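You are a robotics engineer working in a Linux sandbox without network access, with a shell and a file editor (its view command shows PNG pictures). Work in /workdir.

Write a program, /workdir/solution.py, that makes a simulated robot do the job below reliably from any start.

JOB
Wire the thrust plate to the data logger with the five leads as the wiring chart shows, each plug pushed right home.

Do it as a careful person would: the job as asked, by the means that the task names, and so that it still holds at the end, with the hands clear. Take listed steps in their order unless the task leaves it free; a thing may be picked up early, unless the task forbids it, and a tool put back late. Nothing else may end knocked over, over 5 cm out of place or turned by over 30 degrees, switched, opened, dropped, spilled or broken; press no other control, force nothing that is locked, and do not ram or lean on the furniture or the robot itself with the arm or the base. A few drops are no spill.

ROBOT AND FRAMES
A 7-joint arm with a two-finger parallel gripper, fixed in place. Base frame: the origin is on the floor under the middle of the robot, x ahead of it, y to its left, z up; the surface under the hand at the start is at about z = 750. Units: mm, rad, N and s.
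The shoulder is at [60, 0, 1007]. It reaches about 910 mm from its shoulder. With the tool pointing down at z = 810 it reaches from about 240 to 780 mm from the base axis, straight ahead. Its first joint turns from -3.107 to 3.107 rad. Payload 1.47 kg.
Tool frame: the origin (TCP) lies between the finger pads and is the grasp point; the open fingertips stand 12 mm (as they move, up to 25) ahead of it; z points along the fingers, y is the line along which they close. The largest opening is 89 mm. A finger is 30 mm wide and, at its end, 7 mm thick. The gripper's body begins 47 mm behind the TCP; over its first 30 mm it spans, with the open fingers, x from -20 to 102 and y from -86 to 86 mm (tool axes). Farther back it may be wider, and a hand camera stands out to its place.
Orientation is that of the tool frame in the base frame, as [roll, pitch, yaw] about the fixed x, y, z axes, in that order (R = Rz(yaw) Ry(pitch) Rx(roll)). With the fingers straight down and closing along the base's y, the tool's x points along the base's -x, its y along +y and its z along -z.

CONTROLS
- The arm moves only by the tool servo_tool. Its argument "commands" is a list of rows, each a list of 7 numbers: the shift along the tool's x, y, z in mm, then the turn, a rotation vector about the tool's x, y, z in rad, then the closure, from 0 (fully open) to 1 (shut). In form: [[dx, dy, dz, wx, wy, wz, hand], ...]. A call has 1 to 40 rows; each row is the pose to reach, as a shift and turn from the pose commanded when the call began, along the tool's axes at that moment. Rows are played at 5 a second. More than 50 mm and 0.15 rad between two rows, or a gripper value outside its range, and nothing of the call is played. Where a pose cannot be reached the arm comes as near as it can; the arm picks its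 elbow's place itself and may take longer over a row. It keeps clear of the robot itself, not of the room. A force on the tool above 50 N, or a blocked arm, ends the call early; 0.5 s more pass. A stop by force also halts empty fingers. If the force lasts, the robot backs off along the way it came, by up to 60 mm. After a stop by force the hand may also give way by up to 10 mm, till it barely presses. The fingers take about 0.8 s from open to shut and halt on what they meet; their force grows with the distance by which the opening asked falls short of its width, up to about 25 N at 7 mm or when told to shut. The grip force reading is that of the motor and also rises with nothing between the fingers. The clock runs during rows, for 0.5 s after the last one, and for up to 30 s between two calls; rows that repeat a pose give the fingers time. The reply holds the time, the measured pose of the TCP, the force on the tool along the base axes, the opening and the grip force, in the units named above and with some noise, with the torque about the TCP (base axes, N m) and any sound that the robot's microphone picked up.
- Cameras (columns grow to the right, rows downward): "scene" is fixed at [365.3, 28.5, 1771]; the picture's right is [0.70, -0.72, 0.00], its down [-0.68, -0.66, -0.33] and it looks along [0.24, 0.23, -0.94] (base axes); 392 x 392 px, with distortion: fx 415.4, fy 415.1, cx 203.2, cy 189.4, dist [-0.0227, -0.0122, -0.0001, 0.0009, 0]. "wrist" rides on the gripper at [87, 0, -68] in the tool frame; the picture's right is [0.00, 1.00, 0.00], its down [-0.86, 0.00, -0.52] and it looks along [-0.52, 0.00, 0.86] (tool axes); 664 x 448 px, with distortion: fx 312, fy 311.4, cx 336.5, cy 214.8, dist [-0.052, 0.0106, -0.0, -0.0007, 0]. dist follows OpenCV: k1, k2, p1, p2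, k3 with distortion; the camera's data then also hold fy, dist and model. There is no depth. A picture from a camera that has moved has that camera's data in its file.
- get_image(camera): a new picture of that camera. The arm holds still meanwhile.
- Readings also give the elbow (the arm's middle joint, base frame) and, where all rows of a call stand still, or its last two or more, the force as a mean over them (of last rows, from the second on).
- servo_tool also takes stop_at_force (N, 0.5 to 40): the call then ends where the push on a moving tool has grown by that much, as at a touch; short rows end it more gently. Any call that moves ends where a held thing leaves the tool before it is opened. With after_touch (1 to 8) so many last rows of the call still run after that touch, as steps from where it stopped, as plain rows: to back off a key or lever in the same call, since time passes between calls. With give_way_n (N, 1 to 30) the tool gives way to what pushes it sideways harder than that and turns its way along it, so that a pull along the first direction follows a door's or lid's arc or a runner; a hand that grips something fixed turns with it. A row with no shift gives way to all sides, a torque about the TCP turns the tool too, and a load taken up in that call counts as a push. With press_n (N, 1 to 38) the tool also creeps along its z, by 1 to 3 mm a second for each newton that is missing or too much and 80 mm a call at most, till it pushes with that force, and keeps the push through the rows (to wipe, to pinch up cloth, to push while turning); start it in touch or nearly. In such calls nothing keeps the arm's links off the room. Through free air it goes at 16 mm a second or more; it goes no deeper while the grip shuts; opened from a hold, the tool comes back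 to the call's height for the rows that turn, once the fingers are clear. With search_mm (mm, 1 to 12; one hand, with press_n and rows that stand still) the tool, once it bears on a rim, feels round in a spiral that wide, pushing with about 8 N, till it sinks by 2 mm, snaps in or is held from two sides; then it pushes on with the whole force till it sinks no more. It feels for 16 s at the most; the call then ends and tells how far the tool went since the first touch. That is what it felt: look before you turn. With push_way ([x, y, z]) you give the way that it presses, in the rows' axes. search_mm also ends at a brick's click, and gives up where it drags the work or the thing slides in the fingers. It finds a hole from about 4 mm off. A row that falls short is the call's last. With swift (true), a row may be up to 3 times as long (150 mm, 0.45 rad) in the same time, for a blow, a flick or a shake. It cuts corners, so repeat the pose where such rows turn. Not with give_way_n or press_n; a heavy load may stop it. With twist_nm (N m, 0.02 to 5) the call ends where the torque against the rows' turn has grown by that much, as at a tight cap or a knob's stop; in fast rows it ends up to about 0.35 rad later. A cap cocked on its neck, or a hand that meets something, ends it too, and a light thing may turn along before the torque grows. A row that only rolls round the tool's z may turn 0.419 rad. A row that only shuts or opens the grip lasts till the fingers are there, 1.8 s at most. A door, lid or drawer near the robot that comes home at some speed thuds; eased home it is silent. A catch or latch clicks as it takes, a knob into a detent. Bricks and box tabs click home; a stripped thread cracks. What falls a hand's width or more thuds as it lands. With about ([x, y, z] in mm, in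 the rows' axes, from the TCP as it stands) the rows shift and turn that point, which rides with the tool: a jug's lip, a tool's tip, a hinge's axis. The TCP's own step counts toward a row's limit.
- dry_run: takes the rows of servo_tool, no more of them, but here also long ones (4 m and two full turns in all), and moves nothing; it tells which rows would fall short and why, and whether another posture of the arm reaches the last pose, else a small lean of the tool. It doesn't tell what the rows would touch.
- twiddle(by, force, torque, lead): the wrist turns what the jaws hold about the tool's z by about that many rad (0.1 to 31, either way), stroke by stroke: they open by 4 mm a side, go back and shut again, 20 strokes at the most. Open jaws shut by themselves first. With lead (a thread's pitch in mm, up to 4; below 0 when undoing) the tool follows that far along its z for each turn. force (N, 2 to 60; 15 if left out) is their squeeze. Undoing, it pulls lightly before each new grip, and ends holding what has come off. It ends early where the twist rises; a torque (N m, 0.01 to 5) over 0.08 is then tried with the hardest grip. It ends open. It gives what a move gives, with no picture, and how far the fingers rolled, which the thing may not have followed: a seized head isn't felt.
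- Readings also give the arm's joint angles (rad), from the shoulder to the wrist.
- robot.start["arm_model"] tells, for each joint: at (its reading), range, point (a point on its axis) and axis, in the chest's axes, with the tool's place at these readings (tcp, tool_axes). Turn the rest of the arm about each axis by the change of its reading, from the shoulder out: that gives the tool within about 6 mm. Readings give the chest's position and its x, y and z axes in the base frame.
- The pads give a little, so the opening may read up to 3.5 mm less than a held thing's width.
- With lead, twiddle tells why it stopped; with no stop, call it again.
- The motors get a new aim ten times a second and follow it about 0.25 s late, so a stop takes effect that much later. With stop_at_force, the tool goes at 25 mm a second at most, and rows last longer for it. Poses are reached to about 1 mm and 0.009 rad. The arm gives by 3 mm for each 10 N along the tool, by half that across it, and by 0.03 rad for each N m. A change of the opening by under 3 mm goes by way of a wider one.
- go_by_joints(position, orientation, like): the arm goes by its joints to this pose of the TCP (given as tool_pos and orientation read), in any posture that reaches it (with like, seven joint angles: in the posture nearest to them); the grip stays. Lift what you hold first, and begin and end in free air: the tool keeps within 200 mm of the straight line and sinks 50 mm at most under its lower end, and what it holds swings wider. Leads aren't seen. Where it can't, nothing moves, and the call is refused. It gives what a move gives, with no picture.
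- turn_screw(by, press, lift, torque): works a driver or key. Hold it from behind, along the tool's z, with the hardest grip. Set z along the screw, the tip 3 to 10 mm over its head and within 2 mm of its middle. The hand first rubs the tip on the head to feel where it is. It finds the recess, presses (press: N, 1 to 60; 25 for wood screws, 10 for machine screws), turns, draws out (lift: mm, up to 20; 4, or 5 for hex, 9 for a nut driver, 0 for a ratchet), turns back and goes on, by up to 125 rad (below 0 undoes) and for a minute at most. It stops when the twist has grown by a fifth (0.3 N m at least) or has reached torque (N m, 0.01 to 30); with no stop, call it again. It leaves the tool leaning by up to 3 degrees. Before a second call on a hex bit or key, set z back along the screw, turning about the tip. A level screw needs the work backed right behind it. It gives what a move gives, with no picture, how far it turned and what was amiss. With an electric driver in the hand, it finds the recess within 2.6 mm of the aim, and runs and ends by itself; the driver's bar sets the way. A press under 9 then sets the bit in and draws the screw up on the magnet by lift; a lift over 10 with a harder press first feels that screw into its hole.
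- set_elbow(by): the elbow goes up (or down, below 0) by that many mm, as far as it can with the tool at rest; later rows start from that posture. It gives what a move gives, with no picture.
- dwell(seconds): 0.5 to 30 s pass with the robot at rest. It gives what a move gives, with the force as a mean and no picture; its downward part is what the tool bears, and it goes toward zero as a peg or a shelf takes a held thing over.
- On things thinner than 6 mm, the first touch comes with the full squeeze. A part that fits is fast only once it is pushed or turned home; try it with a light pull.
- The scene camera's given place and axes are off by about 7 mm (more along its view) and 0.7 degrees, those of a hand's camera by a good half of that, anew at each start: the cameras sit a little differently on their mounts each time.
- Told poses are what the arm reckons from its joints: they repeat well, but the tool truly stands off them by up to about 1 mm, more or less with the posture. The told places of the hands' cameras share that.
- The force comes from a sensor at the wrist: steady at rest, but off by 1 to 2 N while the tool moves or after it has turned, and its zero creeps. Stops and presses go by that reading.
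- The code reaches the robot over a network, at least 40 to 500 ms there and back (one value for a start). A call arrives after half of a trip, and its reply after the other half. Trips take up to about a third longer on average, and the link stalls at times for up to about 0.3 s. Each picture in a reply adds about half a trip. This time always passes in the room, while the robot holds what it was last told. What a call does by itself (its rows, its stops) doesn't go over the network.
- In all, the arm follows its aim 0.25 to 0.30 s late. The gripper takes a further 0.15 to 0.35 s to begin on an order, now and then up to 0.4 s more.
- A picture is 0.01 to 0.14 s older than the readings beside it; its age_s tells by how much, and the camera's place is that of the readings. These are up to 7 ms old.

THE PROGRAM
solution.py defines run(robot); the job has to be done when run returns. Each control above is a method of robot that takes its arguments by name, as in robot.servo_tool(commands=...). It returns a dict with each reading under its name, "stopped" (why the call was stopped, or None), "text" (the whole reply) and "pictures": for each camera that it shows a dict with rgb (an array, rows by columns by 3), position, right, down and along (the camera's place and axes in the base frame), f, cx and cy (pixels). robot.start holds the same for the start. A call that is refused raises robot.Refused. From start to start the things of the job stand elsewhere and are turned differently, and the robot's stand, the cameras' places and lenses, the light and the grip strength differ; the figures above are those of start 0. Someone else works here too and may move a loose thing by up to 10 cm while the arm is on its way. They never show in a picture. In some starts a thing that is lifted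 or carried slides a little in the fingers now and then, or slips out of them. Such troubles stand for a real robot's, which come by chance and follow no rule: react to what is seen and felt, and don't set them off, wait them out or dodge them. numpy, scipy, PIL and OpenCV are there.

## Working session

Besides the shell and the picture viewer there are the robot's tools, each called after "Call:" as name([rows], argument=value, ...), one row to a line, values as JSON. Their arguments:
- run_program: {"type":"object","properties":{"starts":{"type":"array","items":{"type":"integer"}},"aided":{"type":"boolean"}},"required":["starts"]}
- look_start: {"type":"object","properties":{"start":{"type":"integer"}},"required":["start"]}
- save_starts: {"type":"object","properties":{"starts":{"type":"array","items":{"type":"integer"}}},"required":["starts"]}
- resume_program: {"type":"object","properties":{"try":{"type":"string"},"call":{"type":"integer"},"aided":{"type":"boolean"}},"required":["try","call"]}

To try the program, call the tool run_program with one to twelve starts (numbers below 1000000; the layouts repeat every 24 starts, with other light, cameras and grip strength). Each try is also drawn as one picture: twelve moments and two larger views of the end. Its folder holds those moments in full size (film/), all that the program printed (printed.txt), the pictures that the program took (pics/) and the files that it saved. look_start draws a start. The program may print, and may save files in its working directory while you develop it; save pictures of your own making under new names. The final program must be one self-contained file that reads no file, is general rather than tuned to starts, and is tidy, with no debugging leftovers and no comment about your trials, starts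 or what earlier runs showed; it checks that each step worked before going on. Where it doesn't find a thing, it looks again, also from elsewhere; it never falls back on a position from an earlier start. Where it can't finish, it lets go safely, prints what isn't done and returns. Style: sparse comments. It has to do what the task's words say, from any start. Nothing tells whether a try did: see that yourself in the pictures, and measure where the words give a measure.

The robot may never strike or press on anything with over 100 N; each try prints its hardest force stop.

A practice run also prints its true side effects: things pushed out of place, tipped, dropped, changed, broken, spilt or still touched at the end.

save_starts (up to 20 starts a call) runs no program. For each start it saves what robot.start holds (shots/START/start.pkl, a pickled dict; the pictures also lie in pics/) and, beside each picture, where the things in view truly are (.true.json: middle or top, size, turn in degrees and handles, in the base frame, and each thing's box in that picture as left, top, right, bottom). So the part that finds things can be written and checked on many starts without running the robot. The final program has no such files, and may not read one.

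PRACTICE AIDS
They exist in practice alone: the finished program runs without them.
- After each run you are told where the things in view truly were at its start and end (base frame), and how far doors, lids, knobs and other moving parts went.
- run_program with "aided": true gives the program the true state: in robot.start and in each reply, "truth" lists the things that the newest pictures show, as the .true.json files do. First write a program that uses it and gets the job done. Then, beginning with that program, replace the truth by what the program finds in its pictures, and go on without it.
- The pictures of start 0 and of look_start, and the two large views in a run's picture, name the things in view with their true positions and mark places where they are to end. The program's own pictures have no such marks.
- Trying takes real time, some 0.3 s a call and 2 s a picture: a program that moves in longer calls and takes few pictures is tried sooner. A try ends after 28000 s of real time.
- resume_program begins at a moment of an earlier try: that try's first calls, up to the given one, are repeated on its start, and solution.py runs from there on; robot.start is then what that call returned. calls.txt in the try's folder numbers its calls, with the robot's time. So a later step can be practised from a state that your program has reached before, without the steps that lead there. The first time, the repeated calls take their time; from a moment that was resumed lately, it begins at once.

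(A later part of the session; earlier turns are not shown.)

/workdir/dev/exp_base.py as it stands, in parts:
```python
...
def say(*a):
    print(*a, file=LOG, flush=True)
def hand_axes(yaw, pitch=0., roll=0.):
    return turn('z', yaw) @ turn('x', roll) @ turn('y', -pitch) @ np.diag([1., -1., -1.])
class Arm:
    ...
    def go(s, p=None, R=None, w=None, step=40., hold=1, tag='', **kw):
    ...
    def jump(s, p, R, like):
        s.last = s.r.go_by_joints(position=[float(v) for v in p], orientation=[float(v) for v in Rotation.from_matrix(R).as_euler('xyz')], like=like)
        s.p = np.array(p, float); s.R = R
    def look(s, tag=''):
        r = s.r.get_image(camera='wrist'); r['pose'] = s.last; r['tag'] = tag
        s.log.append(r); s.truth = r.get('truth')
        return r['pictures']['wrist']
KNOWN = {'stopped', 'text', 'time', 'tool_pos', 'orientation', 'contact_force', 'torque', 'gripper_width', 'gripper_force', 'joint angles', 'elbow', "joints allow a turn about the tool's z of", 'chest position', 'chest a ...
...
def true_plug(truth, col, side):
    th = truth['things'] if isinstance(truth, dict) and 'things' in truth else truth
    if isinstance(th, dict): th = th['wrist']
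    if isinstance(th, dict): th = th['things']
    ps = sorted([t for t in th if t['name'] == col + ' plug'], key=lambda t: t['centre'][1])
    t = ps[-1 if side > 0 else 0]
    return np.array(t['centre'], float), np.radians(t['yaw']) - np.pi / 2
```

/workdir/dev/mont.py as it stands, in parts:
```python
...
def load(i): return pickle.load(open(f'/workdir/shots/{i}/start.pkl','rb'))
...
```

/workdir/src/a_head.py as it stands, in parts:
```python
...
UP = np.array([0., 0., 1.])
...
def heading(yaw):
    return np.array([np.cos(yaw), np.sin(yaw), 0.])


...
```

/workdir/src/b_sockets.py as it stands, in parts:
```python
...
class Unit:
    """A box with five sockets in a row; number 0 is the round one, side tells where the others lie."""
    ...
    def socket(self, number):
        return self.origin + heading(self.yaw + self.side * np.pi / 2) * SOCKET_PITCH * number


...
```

```bash
cd /workdir && python3 - <<'E'
import pickle
ids={i:round(pickle.load(open(f'shots/{i}/start.pkl','rb'))['tool_pos'][1],1) for i in (10,34,58,82,106,130,0)}
open('dev/ids.py','w').write('IDS = %r\n'%ids); print(ids)
E
cat > dev/e3.py <<'E'

def pick(a, col, side, th, clear, front=13.0, roll=0., w=28):
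    c, yaw = true_plug(a.truth, col, side); c[2] = 757.5
    ax = heading(yaw); c = c + ax * (1.0 if col == 'white' else -0.5)
    R = hand_axes(yaw, th, roll)
    Ta, Tn = front - 15 * np.cos(th), -7.5 + clear + 15 * np.sin(th)
    tcp = c + ax * Ta + UP * Tn - R[:, 2] * 25
    a.go(tcp + [0, 0, 80], R, w=w, tag='above %s th %.2f clear %.1f' % (col, th, clear))
    a.go(tcp, step=25, tag='down')
    r = a.go(w=0, hold=2, tag='close')
    p = np.array(r['tool_pos']); Rm = Rotation.from_euler('xyz', r['orientation']).as_matrix()
    a.go(a.p + [0, 0, 40], step=20, tag='lift')
    return R.T @ (c + ax * 14 - p)

def start(a):
    a.jump([430, 130, 1000], hand_axes(0, .2), MID); a.look('over')

def profile(a):
    start(a)
    for w, roll, h in ((26, 0, 50), (26, 0, 30), (26, 0, 20), (26, 0, 8), (26, .3, 12), (17, 0, 8)):
        R = hand_axes(-np.pi / 2, 0, roll)
        tip = np.array([582 - 75., 120, 750 + h])
        a.go(tip - R[:, 2] * 25 + [0, 0, 50], R, w=w)
        a.go(tip - R[:, 2] * 25)
        guess = {50: 26, 30: 34, 20: 48, 8: 60, 12: 40}[h]
        a.go(a.p + [75 - guess - 4, 0, 0], stop_at_force=3)
        if not a.last['stopped']: a.go(a.p + [30, 0, 0], step=1.0, stop_at_force=2)
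        say('RESULT', w, roll, h, 'gap', 582 - (np.array(a.last['tool_pos']) + R[:, 2] * 25)[0], a.last['contact_force'], a.last['text'].split('\n')[0])
        a.go(a.p + [-25, 0, 0]); a.go(a.p + [0, 0, 50])
    for name, x, y, z in (('boxtop', 610, 100, 816), ('table', 365, 200, 750), ('plate', 680, 400, 850)):
        a.go([a.p[0], a.p[1], 950], w=17)
        R = hand_axes(0); a.go([x, y, 950], R, w=17); a.go([x, y, z + 25 + 10])
        a.go(a.p - [0, 0, 25], step=.8, stop_at_force=2)
        say('RESULT', name, a.last['tool_pos'], a.last['contact_force'], a.last['stopped'])
        a.go(a.p + [0, 0, 30])

def search(a, col, num, offs):
    start(a); th = np.radians(10)
    off = pick(a, col, -1, th, 4.5)
    u = Unit([582, 184, 784], 0, -1); R2 = hand_axes(0, th); f = heading(0)
    home = u.socket(num) - R2 @ off
    a.go(home - f * 50 + [0, 0, 20], R2, step=30, tag='carry')
    tip = 9.5 if col == 'white' else 13
    for dy, dz in offs:
        a.go(home - f * (tip + 3) + [0, dy, dz], R2, tag='pre %s %s home %s' % (dy, dz, home))
        r = a.go(hold=1, press_n=18, search_mm=5, push_way=[float(v) for v in R2.T @ f], tag='search')
        say('   ', r['stopped'], '|', r['text'].split('\n')[0], r.keys() - KNOWN)
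        a.go(home - f * 25, R2, step=6, tag='out')
    a.look('end')

def grips(a, cases):
    start(a)
    for col, th, clear in cases:
        th = np.radians(th)
        a.look('t'); c, yaw = true_plug(a.truth, col, -1)
        off = pick(a, col, -1, th, clear); p0 = a.p.copy(); R0 = a.R
        a.look('lifted'); say('   truth', [(t['centre'], t['tilt']) for t in a.truth if t['name'] == col + ' plug' and t['centre'][1] < 200], 'from', c)
        R2 = hand_axes(0, th); home = np.array([582, 54, 794]) - R2 @ off
        a.go(home - [20, 0, 0], R2, step=30, tag='pre')
        for d in (-9, -5, -1, 3):
            a.go(home + [d, 0, 0], hold=2, tag='push')
        a.go(home - [25, 0, 0]); a.look('pushed'); say('   truth', [(t['centre'], t['tilt']) for t in a.truth if t['name'] == col + ' plug' and t['centre'][1] < 200], 'expect', a.p + R2 @ off - [13.5, 0, 0])
        a.go(p0, R0, step=30); a.go(p0 - [0, 0, 38], step=20); a.go(w=28, hold=2); a.go(p0 + [0, 0, 30])

def run(robot):
    a = Arm(robot)
    me = min(IDS, key=lambda k: abs(IDS[k] - robot.start['tool_pos'][1]))
    try:
        if me == 10: profile(a)
        if me == 34: search(a, 'yellow', 1, [(0, 0), (2, 0), (0, -3), (-3, 3)])
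        if me == 58: search(a, 'white', 0, [(0, 0), (2, 0), (0, -3), (-3, 3)])
        if me == 82: grips(a, [('yellow', 10, 5), ('yellow', 10, 8), ('yellow', 20, 5)])
        if me == 106: grips(a, [('yellow', 20, 2), ('yellow', 35, 2), ('yellow', 20, 7)])
    finally:
        pickle.dump(a.log, open('log.pkl', 'wb'))
E
cat src/a_head.py src/b_sockets.py dev/exp_base.py dev/ids.py dev/e3.py > solution.py
```

```text
{10: 135.7, 34: 86.5, 58: 40.1, 82: 264.2, 106: 44.7, 130: 391.4, 0: -175.3}
```

Call:
run_program(starts=[10,34,58,82,106], aided=true)

```text
start 10: the program ran to its end; ended at 112 s after 53 calls; force stops 0; side effects: none; picture: runs/009_start10/film.png
truly, at the start (base frame, mm): white lead middle [522.0, 221.0, 753.0]; white plug middle [523.0, 414.0, 757.0], turned -180.0 degrees; white plug middle [519.0, 29.0, 757.0], turned -1.0 degrees; red lead middle [537.0, 234.0, 753.0]; red plug middle [525.0, 528.0, 757.0], turned -176.0 degrees; red plug middle [547.0, -60.0, 757.0], turned 2.0 degrees; green lead middle [466.0, 273.0, 753.0]; green plug middle [462.0, 508.0, 757.0], turned -179.0 degrees; green plug middle [469.0, 39.0, 757.0], turned 1.0 degrees; blue lead middle [430.0, 261.0, 753.0]; blue plug middle [414.0, 555.0, 757.0], turned -177.0 degrees; blue plug middle [445.0, -33.0, 757.0], turned 3.0 degrees; yellow lead middle [394.0, 198.0, 753.0]; yellow plug middle [395.0, 432.0, 757.0], turned 180.0 degrees; yellow plug middle [393.0, -37.0, 757.0], turned 0.0 degrees
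truly, at the end (base frame, mm): white lead middle [522.0, 221.0, 753.0]; white plug middle [523.0, 414.0, 757.0], turned -180.0 degrees; white plug middle [519.0, 29.0, 757.0], turned -1.0 degrees; red lead middle [537.0, 234.0, 753.0]; red plug middle [525.0, 528.0, 757.0], turned -176.0 degrees; red plug middle [547.0, -60.0, 757.0], turned 2.0 degrees; green lead middle [466.0, 273.0, 753.0]; green plug middle [462.0, 508.0, 757.0], turned -179.0 degrees; green plug middle [469.0, 39.0, 757.0], turned 1.0 degrees; blue lead middle [430.0, 261.0, 753.0]; blue plug middle [414.0, 555.0, 757.0], turned -177.0 degrees; blue plug middle [445.0, -33.0, 757.0], turned 3.0 degrees; yellow lead middle [394.0, 198.0, 753.0]; yellow plug middle [393.0, -37.0, 757.0], turned 0.0 degrees; wiring chart middle [963.0, 190.0, 913.0], turned -78.0 degrees; scrap tray middle [622.0, 770.0, 764.0], turned -92.0 degrees

start 34: the program ran to its end; ended at 53 s after 20 calls; force stops 0; side effects: yellow lead b is still touched; picture: runs/009_start34/film.png
truly, at the start (base frame, mm): white lead middle [522.0, 221.0, 753.0]; white plug middle [523.0, 414.0, 757.0], turned -180.0 degrees; white plug middle [519.0, 29.0, 757.0], turned -1.0 degrees; red lead middle [537.0, 234.0, 753.0]; red plug middle [525.0, 528.0, 757.0], turned -176.0 degrees; red plug middle [547.0, -60.0, 757.0], turned 2.0 degrees; green lead middle [466.0, 273.0, 753.0]; green plug middle [462.0, 508.0, 757.0], turned -179.0 degrees; green plug middle [469.0, 39.0, 757.0], turned 1.0 degrees; blue lead middle [430.0, 261.0, 753.0]; blue plug middle [414.0, 555.0, 757.0], turned -177.0 degrees; blue plug middle [445.0, -33.0, 757.0], turned 3.0 degrees; yellow lead middle [394.0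, 198.0, 753.0]; yellow plug middle [395.0, 432.0, 757.0], turned 180.0 degrees; yellow plug middle [393.0, -37.0, 757.0], turned 0.0 degrees
truly, at the end (base frame, mm): white lead middle [522.0, 221.0, 753.0]; white plug middle [523.0, 414.0, 757.0], turned -180.0 degrees; white plug middle [519.0, 29.0, 757.0], turned -1.0 degrees; red lead middle [537.0, 234.0, 753.0]; red plug middle [525.0, 528.0, 757.0], turned -176.0 degrees; red plug middle [547.0, -60.0, 757.0], turned 2.0 degrees; green lead middle [466.0, 273.0, 753.0]; green plug middle [462.0, 508.0, 757.0], turned -179.0 degrees; green plug middle [469.0, 39.0, 757.0], turned 1.0 degrees; blue lead middle [430.0, 261.0, 753.0]; blue plug middle [414.0, 555.0, 757.0], turned -177.0 degrees; blue plug middle [445.0, -33.0, 757.0], turned 3.0 degrees; yellow lead middle [397.0, 235.0, 758.0]; yellow plug middle [397.0, 445.0, 757.0], turned 162.0 degrees; yellow plug middle [545.0, 133.0, 784.0], turned 90.0 degrees; wiring chart middle [963.0, 190.0, 913.0], turned -78.0 degrees

start 58: the program ran to its end; ended at 55 s after 20 calls; force stops 0; side effects: white lead b is still touched; picture: runs/009_start58/film.png
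truly, at the start (base frame, mm): white lead middle [522.0, 221.0, 753.0]; white plug middle [523.0, 414.0, 757.0], turned -180.0 degrees; white plug middle [519.0, 29.0, 757.0], turned -1.0 degrees; red lead middle [537.0, 234.0, 753.0]; red plug middle [525.0, 528.0, 757.0], turned -176.0 degrees; red plug middle [547.0, -60.0, 757.0], turned 2.0 degrees; green lead middle [466.0, 273.0, 753.0]; green plug middle [462.0, 508.0, 757.0], turned -179.0 degrees; green plug middle [469.0, 39.0, 757.0], turned 1.0 degrees; blue lead middle [430.0, 261.0, 753.0]; blue plug middle [414.0, 555.0, 757.0], turned -177.0 degrees; blue plug middle [445.0, -33.0, 757.0], turned 3.0 degrees; yellow lead middle [394.0, 198.0, 753.0]; yellow plug middle [395.0, 432.0, 757.0], turned 180.0 degrees; yellow plug middle [393.0, -37.0, 757.0], turned 0.0 degrees; mug middle [640.0, -320.0, 972.0], turned -120.0 degrees
truly, at the end (base frame, mm): white lead middle [477.0, 268.0, 760.0]; white plug middle [523.0, 429.0, 757.0], turned -176.0 degrees; white plug middle [541.0, 183.0, 784.0], turned 90.0 degrees; red lead middle [535.0, 234.0, 753.0]; red plug middle [525.0, 528.0, 757.0], turned -176.0 degrees; red plug middle [547.0, -60.0, 757.0], turned 5.0 degrees; green lead middle [466.0, 273.0, 753.0]; green plug middle [462.0, 508.0, 757.0], turned -179.0 degrees; green plug middle [469.0, 39.0, 757.0], turned 1.0 degrees; blue lead middle [430.0, 261.0, 753.0]; blue plug middle [414.0, 555.0, 757.0], turned -177.0 degrees; blue plug middle [445.0, -33.0, 757.0], turned 3.0 degrees; yellow lead middle [394.0, 198.0, 753.0]; yellow plug middle [395.0, 432.0, 757.0], turned 180.0 degrees; yellow plug middle [393.0, -37.0, 757.0], turned 0.0 degrees; wiring chart middle [963.0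, 190.0, 913.0], turned -78.0 degrees

start 82: the program ran to its end; ended at 79 s after 53 calls; force stops 0; side effects: none; picture: runs/009_start82/film.png
truly, at the start (base frame, mm): white lead middle [522.0, 221.0, 753.0]; white plug middle [523.0, 414.0, 757.0], turned -180.0 degrees; white plug middle [519.0, 29.0, 757.0], turned -1.0 degrees; red lead middle [537.0, 234.0, 753.0]; red plug middle [525.0, 528.0, 757.0], turned -176.0 degrees; red plug middle [547.0, -60.0, 757.0], turned 2.0 degrees; green lead middle [466.0, 273.0, 753.0]; green plug middle [462.0, 508.0, 757.0], turned -179.0 degrees; green plug middle [469.0, 39.0, 757.0], turned 1.0 degrees; blue lead middle [430.0, 261.0, 753.0]; blue plug middle [414.0, 555.0, 757.0], turned -177.0 degrees; blue plug middle [445.0, -33.0, 757.0], turned 3.0 degrees; yellow lead middle [394.0, 198.0, 753.0]; yellow plug middle [395.0, 432.0, 757.0], turned 180.0 degrees; yellow plug middle [393.0, -37.0, 757.0], turned 0.0 degrees
truly, at the end (base frame, mm): white lead middle [522.0, 221.0, 753.0]; white plug middle [523.0, 414.0, 757.0], turned -180.0 degrees; white plug middle [519.0, 29.0, 757.0], turned -1.0 degrees; red lead middle [537.0, 234.0, 753.0]; red plug middle [525.0, 528.0, 757.0], turned -176.0 degrees; red plug middle [547.0, -60.0, 757.0], turned 2.0 degrees; green lead middle [466.0, 273.0, 753.0]; green plug middle [462.0, 508.0, 757.0], turned -179.0 degrees; green plug middle [469.0, 39.0, 757.0], turned 1.0 degrees; blue lead middle [430.0, 261.0, 753.0]; blue plug middle [414.0, 555.0, 757.0], turned -177.0 degrees; blue plug middle [445.0, -33.0, 757.0], turned 3.0 degrees; yellow lead middle [382.0, 198.0, 753.0]; yellow plug middle [395.0, 431.0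, 757.0], turned 178.0 degrees; yellow plug middle [391.0, -33.0, 757.0], turned 8.0 degrees; mug middle [640.0, -320.0, 972.0], turned -120.0 degrees

start 106: the program ran to its end; ended at 79 s after 53 calls; force stops 0; side effects: none; picture: runs/009_start106/film.png
truly, at the start (base frame, mm): white lead middle [522.0, 221.0, 753.0]; white plug middle [523.0, 414.0, 757.0], turned -180.0 degrees; white plug middle [519.0, 29.0, 757.0], turned -1.0 degrees; red lead middle [537.0, 234.0, 753.0]; red plug middle [525.0, 528.0, 757.0], turned -176.0 degrees; red plug middle [547.0, -60.0, 757.0], turned 2.0 degrees; green lead middle [466.0, 273.0, 753.0]; green plug middle [462.0, 508.0, 757.0], turned -179.0 degrees; green plug middle [469.0, 39.0, 757.0], turned 1.0 degrees; blue lead middle [430.0, 261.0, 753.0]; blue plug middle [414.0, 555.0, 757.0], turned -177.0 degrees; blue plug middle [445.0, -33.0, 757.0], turned 3.0 degrees; yellow lead middle [394.0, 198.0, 753.0]; yellow plug middle [395.0, 432.0, 757.0], turned 180.0 degrees; yellow plug middle [393.0, -37.0, 757.0], turned 0.0 degrees; mug middle [640.0, -320.0, 972.0], turned -120.0 degrees
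truly, at the end (base frame, mm): white lead middle [522.0, 221.0, 753.0]; white plug middle [523.0, 414.0, 757.0], turned -180.0 degrees; white plug middle [519.0, 29.0, 757.0], turned -1.0 degrees; red lead middle [537.0, 234.0, 753.0]; red plug middle [525.0, 528.0, 757.0], turned -176.0 degrees; red plug middle [547.0, -60.0, 757.0], turned 2.0 degrees; green lead middle [466.0, 273.0, 753.0]; green plug middle [462.0, 508.0, 757.0], turned -179.0 degrees; green plug middle [469.0, 39.0, 757.0], turned 1.0 degrees; blue lead middle [430.0, 261.0, 753.0]; blue plug middle [414.0, 555.0, 757.0], turned -177.0 degrees; blue plug middle [445.0, -33.0, 757.0], turned 3.0 degrees; yellow lead middle [387.0, 196.0, 753.0]; yellow plug middle [395.0, 429.0, 757.0], turned 178.0 degrees; yellow plug middle [393.0, -37.0, 757.0], turned 5.0 degrees; mug middle [640.0, -320.0, 972.0], turned -120.0 degrees
```

```bash
cd /workdir; grep RESULT runs/009_start10/log.txt | cut -c1-330; for s in 34 58; do echo == $s; grep -v '^above\|^lift\|^carry' runs/009_start$s/log.txt | sed 's/, /,/g; s/err.*F /F /' | cut -c1-330; done; for s in 82 106; do echo == $s; grep '^above\|truth\|push' runs/009_start$s/log.txt | sed 's/, /,/g; s/err.*F /F /' | cut -c1-120; done
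```

```text
RESULT 26 0 50 gap 27.100000000000023 [-0.7, 0.0, 0.1] time: 14.8
RESULT 26 0 30 gap 27.100000000000023 [-0.2, 0.0, 0.2] time: 26.0
RESULT 26 0 20 gap 33.89999999999998 [-0.1, 0.3, 0.3] time: 38.1
RESULT 26 0 8 gap 50.0 [0.0, -0.3, 0.6] time: 48.8
RESULT 26 0.3 12 gap 23.41199483346645 [-0.7, -0.2, 0.1] time: 62.3
RESULT 17 0 8 gap 45.700000000000045 [-0.1, -0.2, 0.7] time: 74.1
RESULT boxtop [609.0, 99.7, 842.8] [-0.2, -0.1, 0.8] stopped in row 13: the force on the tool changed by as much as was asked; the commanded pose now lies on the row's line, as far along as the tool got
RESULT table [365.8, 199.8, 774.8] [0.1, 0.0, 0.4] stopped in row 14: the force on the tool changed by as much as was asked; the commanded pose now lies on the row's line, as far along as the tool got
RESULT plate [644.2, 378.0, 868.5] [-0.3, -0.2, 0.5] stopped in row 23: the force on the tool changed by as much as was asked; the commanded pose now lies on the row's line, as far along as the tool got
== 34
down t 10.6 pos [392.8,-31.3,781.9] F [-1.9,0.4,1.6]  w 27.5 0.1  
close t 12.7 pos [392.8,-31.2,782.1] F [-2.0,0.4,1.7] [-2.06,0.26,1.63] w 16.8 27.9  
pre 0 0 home [562.7 131.8 808.6] t 19.2 pos [547.0,131.4,808.5] F [-3.4,0.4,2.2]  w 16.8 27.8  
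search t 23.5 pos [562.4,132.2,809.0] F [-4.4,0.2,2.3] [-10.08,-0.22,4.11] w 16.8 27.9 stopped in row 2: it sank and bears again,or is held from two sides; the commanded pose is now the measured one {'the tool went since the first touch': [6.9,0.1,1.2],'heard': 'snap','stopped in row 2': 'it sank and bears again,or is held from 
    stopped in row 2: it sank and bears again,or is held from two sides; the commanded pose is now the measured one | time: 23.5 {'stopped in row 2','the tool went since the first touch','heard'}
out t 25.7 pos [538.2,131.7,808.6] F [-3.0,0.4,2.3]  w 16.8 27.7  {'heard': 'pop'}
pre 2 0 home [562.7 131.8 808.6] t 27.0 pos [546.8,133.9,808.3] F [-3.4,0.6,2.2]  w 16.8 27.5  
search t 33.6 pos [562.2,131.1,808.9] F [-4.0,0.7,2.5] [-10.82,0.62,3.41] w 17.2 27.8 stopped in row 2: it sank and bears again,or is held from two sides; the commanded pose is now the measured one {'the tool went since the first touch': [13.5,-3.1,1.7],'heard': 'snap','stopped in row 2': 'it sank and bears again,or is held from
    stopped in row 2: it sank and bears again,or is held from two sides; the commanded pose is now the measured one | time: 33.6 {'stopped in row 2','the tool went since the first touch','heard'}
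out t 35.7 pos [538.5,131.9,808.7] F [-3.2,0.3,2.4]  w 17.2 27.3  {'heard': 'pop'}
pre 0 -3 home [562.7 131.8 808.6] t 37.0 pos [547.6,131.8,805.7] F [-3.2,0.6,2.1]  w 17.2 27.7  
search t 40.8 pos [562.5,131.7,808.6] F [-4.0,0.2,2.0] [-11.33,0.08,5.11] w 17.2 28.1 stopped in row 2: it sank and bears again,or is held from two sides; the commanded pose is now the measured one {'the tool went since the first touch': [12.4,0.2,3.2],'heard': 'snap','stopped in row 2': 'it sank and bears again,or is held from 
    stopped in row 2: it sank and bears again,or is held from two sides; the commanded pose is now the measured one | time: 40.8 {'stopped in row 2','the tool went since the first touch','heard'}
out t 42.9 pos [538.2,132.0,808.5] F [-3.2,0.4,2.5]  w 17.2 27.5  {'heard': 'pop'}
pre -3 3 home [562.7 131.8 808.6] t 44.2 pos [547.0,129.1,810.8] F [-3.2,0.5,2.3]  w 17.2 27.9  
search t 49.9 pos [563.5,131.2,809.8] F [-4.2,0.3,1.7] [-11.33,0.08,2.87] w 17.2 27.8 stopped in row 2: it sank and bears again,or is held from two sides; the commanded pose is now the measured one {'the tool went since the first touch': [14.3,2.0,-0.4],'heard': 'snap','stopped in row 2': 'it sank and bears again,or is held from
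    stopped in row 2: it sank and bears again,or is held from two sides; the commanded pose is now the measured one | time: 49.9 {'stopped in row 2','the tool went since the first touch','heard'}
out t 52.0 pos [537.9,132.6,808.5] F [-3.0,0.3,2.2]  w 17.2 28.0  {'heard': 'pop'}
== 58
down t 10.9 pos [518.9,33.5,781.3] F [0.0,0.1,0.5]  w 27.5 0.0  
close t 12.7 pos [518.9,33.5,781.6] F [0.1,-0.1,1.3] [0.01,-0.19,0.94] w 16.7 20.0  
pre 0 0 home [562.5 183.8 808.1] t 19.4 pos [549.8,183.7,807.9] F [0.1,-0.3,0.1]  w 17.3 19.8  
search t 23.1 pos [563.1,184.5,809.0] F [-0.6,-0.1,-0.7] [-6.98,-1.04,1.98] w 16.7 20.0 stopped in row 2: it sank and bears again,or is held from two sides; the commanded pose is now the measured one {'the tool went since the first touch': [7.2,0.4,0.8],'heard': 'snap','stopped in row 2': 'it sank and bears again,or is held from
    stopped in row 2: it sank and bears again,or is held from two sides; the commanded pose is now the measured one | time: 23.1 {'the tool went since the first touch','heard','stopped in row 2'}
out t 25.3 pos [538.0,184.0,808.0] F [0.1,-0.3,0.1]  w 16.7 19.4  {'heard': 'pop'}
pre 2 0 home [562.5 183.8 808.1] t 26.6 pos [549.7,185.6,807.9] F [-0.1,-0.3,0.0]  w 16.7 19.7  
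search t 36.5 pos [563.8,185.0,808.6] F [-0.8,-0.4,-0.4] [-7.49,-0.21,1.27] w 16.7 20.2 stopped in row 2: it sank and bears again,or is held from two sides; the commanded pose is now the measured one {'the tool went since the first touch': [6.7,0.8,0.7],'heard': 'snap','stopped in row 2': 'it sank and bears again,or is held from
    stopped in row 2: it sank and bears again,or is held from two sides; the commanded pose is now the measured one | time: 36.5 {'the tool went since the first touch','heard','stopped in row 2'}
out t 38.6 pos [537.4,183.7,807.8] F [0.3,0.0,0.1]  w 16.7 19.6  {'heard': 'pop'}
pre 0 -3 home [562.5 183.8 808.1] t 39.8 pos [549.8,183.7,805.0] F [0.2,0.0,0.0]  w 16.7 19.9  
search t 43.6 pos [563.9,184.3,808.1] F [-1.4,0.4,-0.2] [-8.47,-0.24,2.53] w 16.7 19.1 stopped in row 2: it sank and bears again,or is held from two sides; the commanded pose is now the measured one {'the tool went since the first touch': [9.7,0.2,2.9],'heard': 'snap','stopped in row 2': 'it sank and bears again,or is held from 
    stopped in row 2: it sank and bears again,or is held from two sides; the commanded pose is now the measured one | time: 43.6 {'the tool went since the first touch','heard','stopped in row 2'}
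out t 45.8 pos [537.6,183.3,807.6] F [-0.1,-0.5,0.2]  w 16.7 20.0  {'heard': 'pop'}
pre -3 3 home [562.5 183.8 808.1] t 47.1 pos [550.2,181.0,810.3] F [-0.2,0.0,-0.3]  w 16.7 20.2  
search t 52.4 pos [564.1,183.9,808.1] F [-0.6,0.1,-0.4] [-7.73,-0.01,1.3] w 16.7 19.8 stopped in row 2: it sank and bears again,or is held from two sides; the commanded pose is now the measured one {'the tool went since the first touch': [10.2,2.8,-1.6],'heard': 'snap','stopped in row 2': 'it sank and bears again,or is held from
    stopped in row 2: it sank and bears again,or is held from two sides; the commanded pose is now the measured one | time: 52.4 {'the tool went since the first touch','heard','stopped in row 2'}
out t 54.5 pos [537.3,183.6,807.9] F [-0.1,-0.2,0.1]  w 16.7 20.2  {'heard': 'pop'}
== 82
above yellow th 0.17 clear 5.0 t 8.6 pos [392.9,-30.3,861.9] F [-1.3,1.0,-0.6]  w 28.1 0.1  
   truth [([393.0,-37.0,798.0],89)] from [393. -37. 757.]
push t 18.2 pos [550.0,53.8,817.9] F [-9.6,1.1,1.3] [-9.26,1.31,1.62] w 17.1 21.7  
push t 19.5 pos [550.3,53.6,817.4] F [-16.0,1.4,3.1] [-16.32,1.37,3.75] w 17.1 21.9  
push t 20.8 pos [550.9,53.4,816.5] F [-23.4,1.3,5.4] [-23.73,1.25,5.81] w 17.1 21.9  
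push t 22.1 pos [553.1,53.5,814.5] F [-25.4,1.5,3.4] [-25.32,1.39,3.6] w 16.7 21.6  
   truth [([540.0,53.0,795.0],92)] expect [543.5  54.  794. ]
above yellow th 0.17 clear 8.0 t 32.9 pos [392.2,-28.9,865.2] F [-1.2,0.8,-0.7]  w 28.1 0.1  
   truth [([393.0,-35.0,798.0],90)] from [393. -35. 757.]
push t 42.5 pos [549.2,55.2,820.6] F [-8.5,1.0,0.8] [-8.02,0.89,0.91] w 17.1 21.8  
push t 43.8 pos [549.6,55.1,819.9] F [-16.1,2.2,2.6] [-16.12,1.93,3.16] w 16.7 21.8  
push t 45.1 pos [550.1,55.0,819.4] F [-23.8,1.7,5.7] [-24.19,1.9,6.24] w 16.7 21.6  
push t 46.5 pos [552.3,54.9,818.2] F [-25.3,2.2,4.7] [-25.32,2.14,4.97] w 16.7 21.5  
   truth [([541.0,54.0,795.0],91)] expect [543.5  54.  794. ]
above yellow th 0.35 clear 5.0 t 56.8 pos [390.6,-24.3,864.3] F [-1.5,0.4,-0.6]  w 28.1 0.2  
   truth [([391.0,-34.0,797.0],90)] from [392. -34. 757.]
push t 66.5 pos [546.2,54.1,818.8] F [-8.9,1.0,1.2] [-8.33,1.03,1.04] w 17.1 21.8  
push t 67.8 pos [546.5,53.9,818.4] F [-17.2,1.7,4.9] [-17.51,1.71,5.04] w 17.1 21.9  
push t 69.0 pos [547.3,53.5,817.3] F [-23.1,2.0,5.7] [-23.42,1.8,5.84] w 16.7 21.7  
push t 70.3 pos [549.0,53.6,815.7] F [-25.9,1.5,3.9] [-26.0,1.49,4.13] w 16.7 21.7  
   truth [([541.0,54.0,795.0],93)] expect [543.5  54.  794. ]
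== 106
above yellow th 0.35 clear 2.0 t 8.5 pos [392.6,-27.4,860.8] F [0.5,-0.8,0.9]  w 28.4 0.0  
   truth [([393.0,-36.0,797.0],90)] from [393. -37. 757.]
push t 18.3 pos [546.3,54.0,816.1] F [-6.7,-1.4,3.1] [-6.25,-1.34,3.0] w 17.2 27.9  
push t 19.5 pos [546.7,54.0,815.5] F [-13.9,-1.4,5.3] [-14.26,-1.36,5.46] w 17.2 27.9  
push t 20.8 pos [547.0,54.0,814.9] F [-21.6,-0.9,7.4] [-21.64,-0.81,7.57] w 17.2 27.4  
push t 22.1 pos [547.7,53.8,813.2] F [-27.7,-1.5,8.1] [-27.8,-1.36,8.62] w 16.8 27.8  
   truth [([542.0,54.0,794.0],92)] expect [543.5  54.  794. ]
above yellow th 0.61 clear 2.0 t 32.8 pos [392.7,-23.1,861.2] F [0.3,-1.1,0.5]  w 28.0 0.0  
   truth [([393.0,-36.0,798.0],90)] from [393. -37. 757.]
push t 42.2 pos [542.4,53.5,815.9] F [-4.4,-1.4,0.6] [-4.2,-1.28,0.81] w 17.2 28.4  
push t 43.5 pos [542.7,53.7,815.4] F [-12.8,-2.3,3.8] [-12.53,-2.24,3.75] w 17.2 27.6  
push t 44.8 pos [542.9,53.5,815.1] F [-20.6,-3.0,6.7] [-20.65,-2.74,7.14] w 17.2 27.6  
push t 46.0 pos [543.4,53.2,813.5] F [-25.9,-2.1,7.2] [-26.1,-2.57,7.76] w 16.8 28.0  
   truth [([543.0,54.0,794.0],92)] expect [543.5  54.  794. ]
above yellow th 0.35 clear 7.0 t 56.6 pos [392.3,-27.2,865.7] F [0.2,-0.5,0.4]  w 28.0 0.1  
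   truth [([393.0,-37.0,798.0],90)] from [393. -37. 757.]
push t 66.0 pos [546.5,54.3,820.9] F [-7.5,-0.9,2.3] [-6.81,-0.76,2.01] w 17.2 28.5  
push t 67.3 pos [546.7,54.1,820.3] F [-15.3,-0.8,5.6] [-15.53,-1.03,5.59] w 17.2 27.8  
push t 68.6 pos [547.2,54.1,819.2] F [-22.4,-1.7,7.4] [-22.47,-1.57,7.95] w 17.2 27.7  
push t 69.8 pos [547.7,53.9,817.6] F [-28.3,-1.0,7.4] [-28.3,-1.14,7.94] w 16.8 27.8  
   truth [([543.0,55.0,794.0],92)] expect [543.5  54.  794. ]
```

```bash
cd /workdir && ls -la . src dev runs | head -100 && cat src/a_head.py src/b_sockets.py
```

```text
.:
total 52
drwxr-xr-x  9 agent agent  4096 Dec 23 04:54 .
drwxr-xr-x 22 root  root   4096 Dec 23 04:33 ..
drwxr-xr-x  2 agent agent  4096 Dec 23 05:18 dev
drwxr-xr-x  2 agent agent  4096 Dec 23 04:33 pics
drwxr-xr-x 23 agent agent  4096 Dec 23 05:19 runs
drwxr-xr-x 46 agent agent  4096 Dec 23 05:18 shots
-rw-r--r--  1 agent agent 15815 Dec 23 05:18 solution.py
drwxr-xr-x  2 agent agent  4096 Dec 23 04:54 src
drwxr-xr-x  3 agent agent  4096 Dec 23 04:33 start0
drwxr-xr-x  2 agent agent  4096 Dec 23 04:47 view

dev:
total 60
drwxr-xr-x 2 agent agent 4096 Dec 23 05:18 .
drwxr-xr-x 9 agent agent 4096 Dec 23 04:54 ..
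-rw-r--r-- 1 agent agent 1368 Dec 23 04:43 base.py
-rw-r--r-- 1 agent agent 1962 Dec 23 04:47 cam.py
-rw-r--r-- 1 agent agent 1668 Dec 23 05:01 e1.py
-rw-r--r-- 1 agent agent  482 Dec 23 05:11 e2.py
-rw-r--r-- 1 agent agent 4044 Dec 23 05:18 e3.py
-rw-r--r-- 1 agent agent 3610 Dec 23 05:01 exp_base.py
-rw-r--r-- 1 agent agent   83 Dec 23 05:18 ids.py
-rw-r--r-- 1 agent agent  870 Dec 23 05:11 lg.py
-rw-r--r-- 1 agent agent  800 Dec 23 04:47 m.py
-rw-r--r-- 1 agent agent  642 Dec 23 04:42 mont.py
-rw-r--r-- 1 agent agent  742 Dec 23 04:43 stats.py
-rw-r--r-- 1 agent agent 1785 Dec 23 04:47 t1.py
-rw-r--r-- 1 agent agent  848 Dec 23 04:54 t2.py

runs:
total 92
drwxr-xr-x 23 agent agent 4096 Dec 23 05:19 .
drwxr-xr-x  9 agent agent 4096 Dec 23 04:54 ..
drwxr-xr-x  4 agent agent 4096 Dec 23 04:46 003_start24
drwxr-xr-x  4 agent agent 4096 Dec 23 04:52 004_start0
drwxr-xr-x  4 agent agent 4096 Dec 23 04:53 004_start1
drwxr-xr-x  4 agent agent 4096 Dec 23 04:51 004_start10
drwxr-xr-x  4 agent agent 4096 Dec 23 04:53 004_start11
drwxr-xr-x  4 agent agent 4096 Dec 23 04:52 004_start2
drwxr-xr-x  4 agent agent 4096 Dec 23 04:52 004_start3
drwxr-xr-x  4 agent agent 4096 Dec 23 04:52 004_start4
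drwxr-xr-x  4 agent agent 4096 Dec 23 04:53 004_start5
drwxr-xr-x  4 agent agent 4096 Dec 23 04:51 004_start6
drwxr-xr-x  4 agent agent 4096 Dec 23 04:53 004_start7
drwxr-xr-x  4 agent agent 4096 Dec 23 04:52 004_start8
drwxr-xr-x  4 agent agent 4096 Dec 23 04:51 004_start9
drwxr-xr-x  4 agent agent 4096 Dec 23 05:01 005_start10
drwxr-xr-x  4 agent agent 4096 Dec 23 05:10 006_start10
drwxr-xr-x  4 agent agent 4096 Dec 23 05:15 007_start10
drwxr-xr-x  4 agent agent 4096 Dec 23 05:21 009_start10
drwxr-xr-x  4 agent agent 4096 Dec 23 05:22 009_start106
drwxr-xr-x  4 agent agent 4096 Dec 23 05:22 009_start34
drwxr-xr-x  4 agent agent 4096 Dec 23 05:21 009_start58
drwxr-xr-x  4 agent agent 4096 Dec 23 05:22 009_start82

src:
total 20
drwxr-xr-x 2 agent agent 4096 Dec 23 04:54 .
drwxr-xr-x 9 agent agent 4096 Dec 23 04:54 ..
-rw-r--r-- 1 agent agent 2736 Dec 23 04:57 a_head.py
-rw-r--r-- 1 agent agent 5342 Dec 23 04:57 b_sockets.py
"""Wire the thrust plate to the data logger as the wiring chart shows."""
import cv2
import numpy as np
from scipy import ndimage
from scipy.optimize import least_squares
from scipy.spatial.transform import Rotation

UP = np.array([0., 0., 1.])
TABLE = 750.
SOCKET_RISE, SOCKET_PITCH = 34., 52.


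def turn(axis, angle):
    return Rotation.from_euler(axis, angle).as_matrix()


def heading(yaw):
    return np.array([np.cos(yaw), np.sin(yaw), 0.])


def wrap(angle):
    return (angle + np.pi) % (2 * np.pi) - np.pi


class View:
    """A picture with its camera; mount corrects the camera's told pose."""

    def __init__(self, picture, mount=np.zeros(6)):
        self.picture = picture
        self.rgb = np.asarray(picture['rgb'])
        u, _, vt = np.linalg.svd(np.array([picture[k] for k in ('right', 'down', 'along')], float).T)
        axes = u @ vt
        self.at = np.array(picture['position'], float) + axes @ mount[:3]
        self.axes = axes @ Rotation.from_rotvec(mount[3:]).as_matrix()
        self.K = np.array([[picture['f'], 0, picture['cx']],
                           [0, picture.get('fy', picture['f']), picture['cy']], [0, 0, 1.]])
        self.dist = np.array(picture.get('dist', np.zeros(5)), float)

    def project(self, points):
        q = (np.asarray(points, float) - self.at) @ self.axes
        depth = np.maximum(q[..., 2], 1e-3)
        x, y = np.clip(q[..., 0] / depth, -1.6, 1.6), np.clip(q[..., 1] / depth, -1.6, 1.6)
        k1, k2, p1, p2, k3 = self.dist
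        r2 = x * x + y * y
        k = 1 + r2 * (k1 + r2 * (k2 + r2 * k3))
        return np.stack([self.K[0, 0] * (x * k + 2 * p1 * x * y + p2 * (r2 + 2 * x * x)) + self.K[0, 2],
                         self.K[1, 1] * (y * k + p1 * (r2 + 2 * y * y) + 2 * p2 * x * y) + self.K[1, 2]], -1)

    def inside(self, pixels, margin=0):
        height, width = self.rgb.shape[:2]
        return ((pixels[..., 0] >= margin) & (pixels[..., 0] <= width - 1 - margin)
                & (pixels[..., 1] >= margin) & (pixels[..., 1] <= height - 1 - margin))

    def at_height(self, pixels, z):
        pixels = np.asarray(pixels, float)
        flat = cv2.undistortPoints(pixels.reshape(-1, 1, 2), self.K, self.dist).reshape(pixels.shape)
        rays = np.concatenate([flat, np.ones_like(flat[..., :1])], -1) @ self.axes.T
        return self.at + rays * ((z - self.at[2]) / np.minimum(rays[..., 2], -1e-3))[..., None]

    def sample(self, points, image=None):
        """The picture's values at a 2-D array of points."""
        pixels = self.project(points).astype(np.float32)
        return cv2.remap(self.rgb if image is None else image, pixels, None, cv2.INTER_LINEAR)

    def grey(self):
        return self.rgb.astype(np.float32).mean(2)


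# Sockets

def bezel_pattern(round_hole, step):
    u, v = np.meshgrid(np.arange(-17, 17.01, step), np.arange(14, -14.01, -step))
    outer = np.maximum(np.abs(u) - 13, np.abs(v) - 12)
    hole = np.hypot(u, v) - 3.1 if round_hole else np.maximum(np.abs(u) - 6.6, np.abs(v) - 4.8)
    return np.clip(.5 - np.maximum(outer, -hole) / 2.5, 0, 1).astype(np.float32)


def match_socket(view, grey, centre, yaw, round_hole, reach, step):
    """How well a socket shows within reach of centre, and where."""
    across = heading(yaw - np.pi / 2)
    u, v = np.meshgrid(np.arange(-17 - reach, 17.01 + reach, step), np.arange(14 + reach, -14.01 - reach, -step))
    points = centre + u[..., None] * across + v[..., None] * UP
    if not view.inside(view.project(points[::len(u) - 1, ::u.shape[1] - 1])).all():
        return -1., centre
    score = cv2.matchTemplate(view.sample(points, grey), bezel_pattern(round_hole, step), cv2.TM_CCOEFF_NORMED)
    row, col = np.unravel_index(score.argmax(), score.shape)

    def peak(line, k):
        if not 0 < k < len(line) - 1:
            return k
        return k + .5 * (line[k - 1] - line[k + 1]) / min(line[k - 1] - 2 * line[k] + line[k + 1], -1e-9)

    return float(score[row, col]), (centre + across * (peak(score[row], col) * step - reach)
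                                    + UP * (reach - peak(score[:, col], row) * step))


class Unit:
    """A box with five sockets in a row; number 0 is the round one, side tells where the others lie."""

    def __init__(self, origin, yaw, side):
        self.origin, self.yaw, self.side = np.array(origin, float), yaw, side

    def socket(self, number):
        return self.origin + heading(self.yaw + self.side * np.pi / 2) * SOCKET_PITCH * number


def find_units(view):
    """The units whose socket rows show in the view, by side (+1 thrust plate, -1 data logger)."""
    grey, level = view.grey(), TABLE + SOCKET_RISE
    soft = cv2.GaussianBlur(grey, (0, 0), 1.)
    dark = cv2.GaussianBlur(cv2.morphologyEx(soft, cv2.MORPH_BLACKHAT, np.ones((9, 25), np.uint8)), (0, 0), 1.2)
    rows, cols = np.nonzero((dark == ndimage.maximum_filter(dark, 7)) & (dark > 18))
    spots = []
    for centre in view.at_height(np.c_[cols, rows], level) if len(rows) else []:
        if np.linalg.norm(centre - view.at) < 700:
            score, place = max((match_socket(view, grey, centre, 0., shape, 3, 1.) for shape in (0, 1)),
                               key=lambda m: m[0])
            place = view.at_height(view.project(place), level)
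            if score > .55 and all(np.linalg.norm(place - s) > 10 for s in spots):
                spots.append(place)
    best = {}
    for a in spots:
        for b in spots:
            gap = b - a
            steps = round(gap[1] / SOCKET_PITCH)
            if not 1 <= steps <= 4 or abs(np.linalg.norm(gap) / steps - SOCKET_PITCH) > 3:
                continue
            yaw = np.arctan2(gap[1], gap[0]) - np.pi / 2
            scores = {(k, shape): match_socket(view, grey, a + gap * k / steps, yaw, shape, 3, 1.)[0]
                      for k in range(steps - 4, 5) for shape in (0, 1)}
            for first in range(steps - 4, 1):
                for side, end in ((1, first), (-1, first + 4)):
                    row = [scores[k, int(k == end)] for k in range(first, first + 5)]
                    other = [scores[k, int(k != end)] for k in range(first, first + 5)]
                    if (np.greater(row, other).all() and min(row) > .55
                            and np.mean(row) > best.get(side, (.7,))[0]):
                        best[side] = np.mean(row), Unit(a + gap * end / steps, yaw, side)
    return {side: unit for side, (_, unit) in best.items()}


def sight_sockets(view, units, reach):
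    grey, seen = view.grey(), []
    for side, unit in units.items():
        for number in range(5):
            centre = unit.socket(number)
            ray = centre - view.at
            if ray @ heading(unit.yaw) > .33 * np.linalg.norm(ray):
                score, place = match_socket(view, grey, centre, unit.yaw, number == 0, reach, .5)
                if score > .78:
                    seen.append((side, number, view.project(place)))
    return seen


def calibrate(pictures, units, mount):
    """Fit the camera's mount and the units' poses to the sockets in several pictures."""
    sides = sorted(units)

    def unpack(x):
        return x[:6], {s: Unit([*x[7 + 3 * k:9 + 3 * k], x[6]], x[9 + 3 * k], s) for k, s in enumerate(sides)}

    def misses(x, sightings):
        mount, units = unpack(x)
        out = [mount[:3] / 12, mount[3:] / .02]
        for picture, seen in zip(pictures, sightings):
            if seen:
                pixels = View(picture, mount).project([units[s].socket(n) for s, n, _ in seen])
                out.append((pixels - [p for _, _, p in seen]).ravel())
        return np.concatenate(out)

    x = np.r_[mount, units[sides[0]].origin[2], np.ravel([[*units[s].origin[:2], units[s].yaw] for s in sides])]
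    for reach in (16, 8, 3):
        sightings = [sight_sockets(View(p, mount), units, reach) for p in pictures]
        fit = least_squares(misses, x, loss='soft_l1', x_scale='jac', args=(sightings,))
        x = fit.x
        mount, units = unpack(x)
    return mount, units, float(np.sqrt(np.mean(fit.fun[6:] ** 2))), [len(s) for s in sightings]
```

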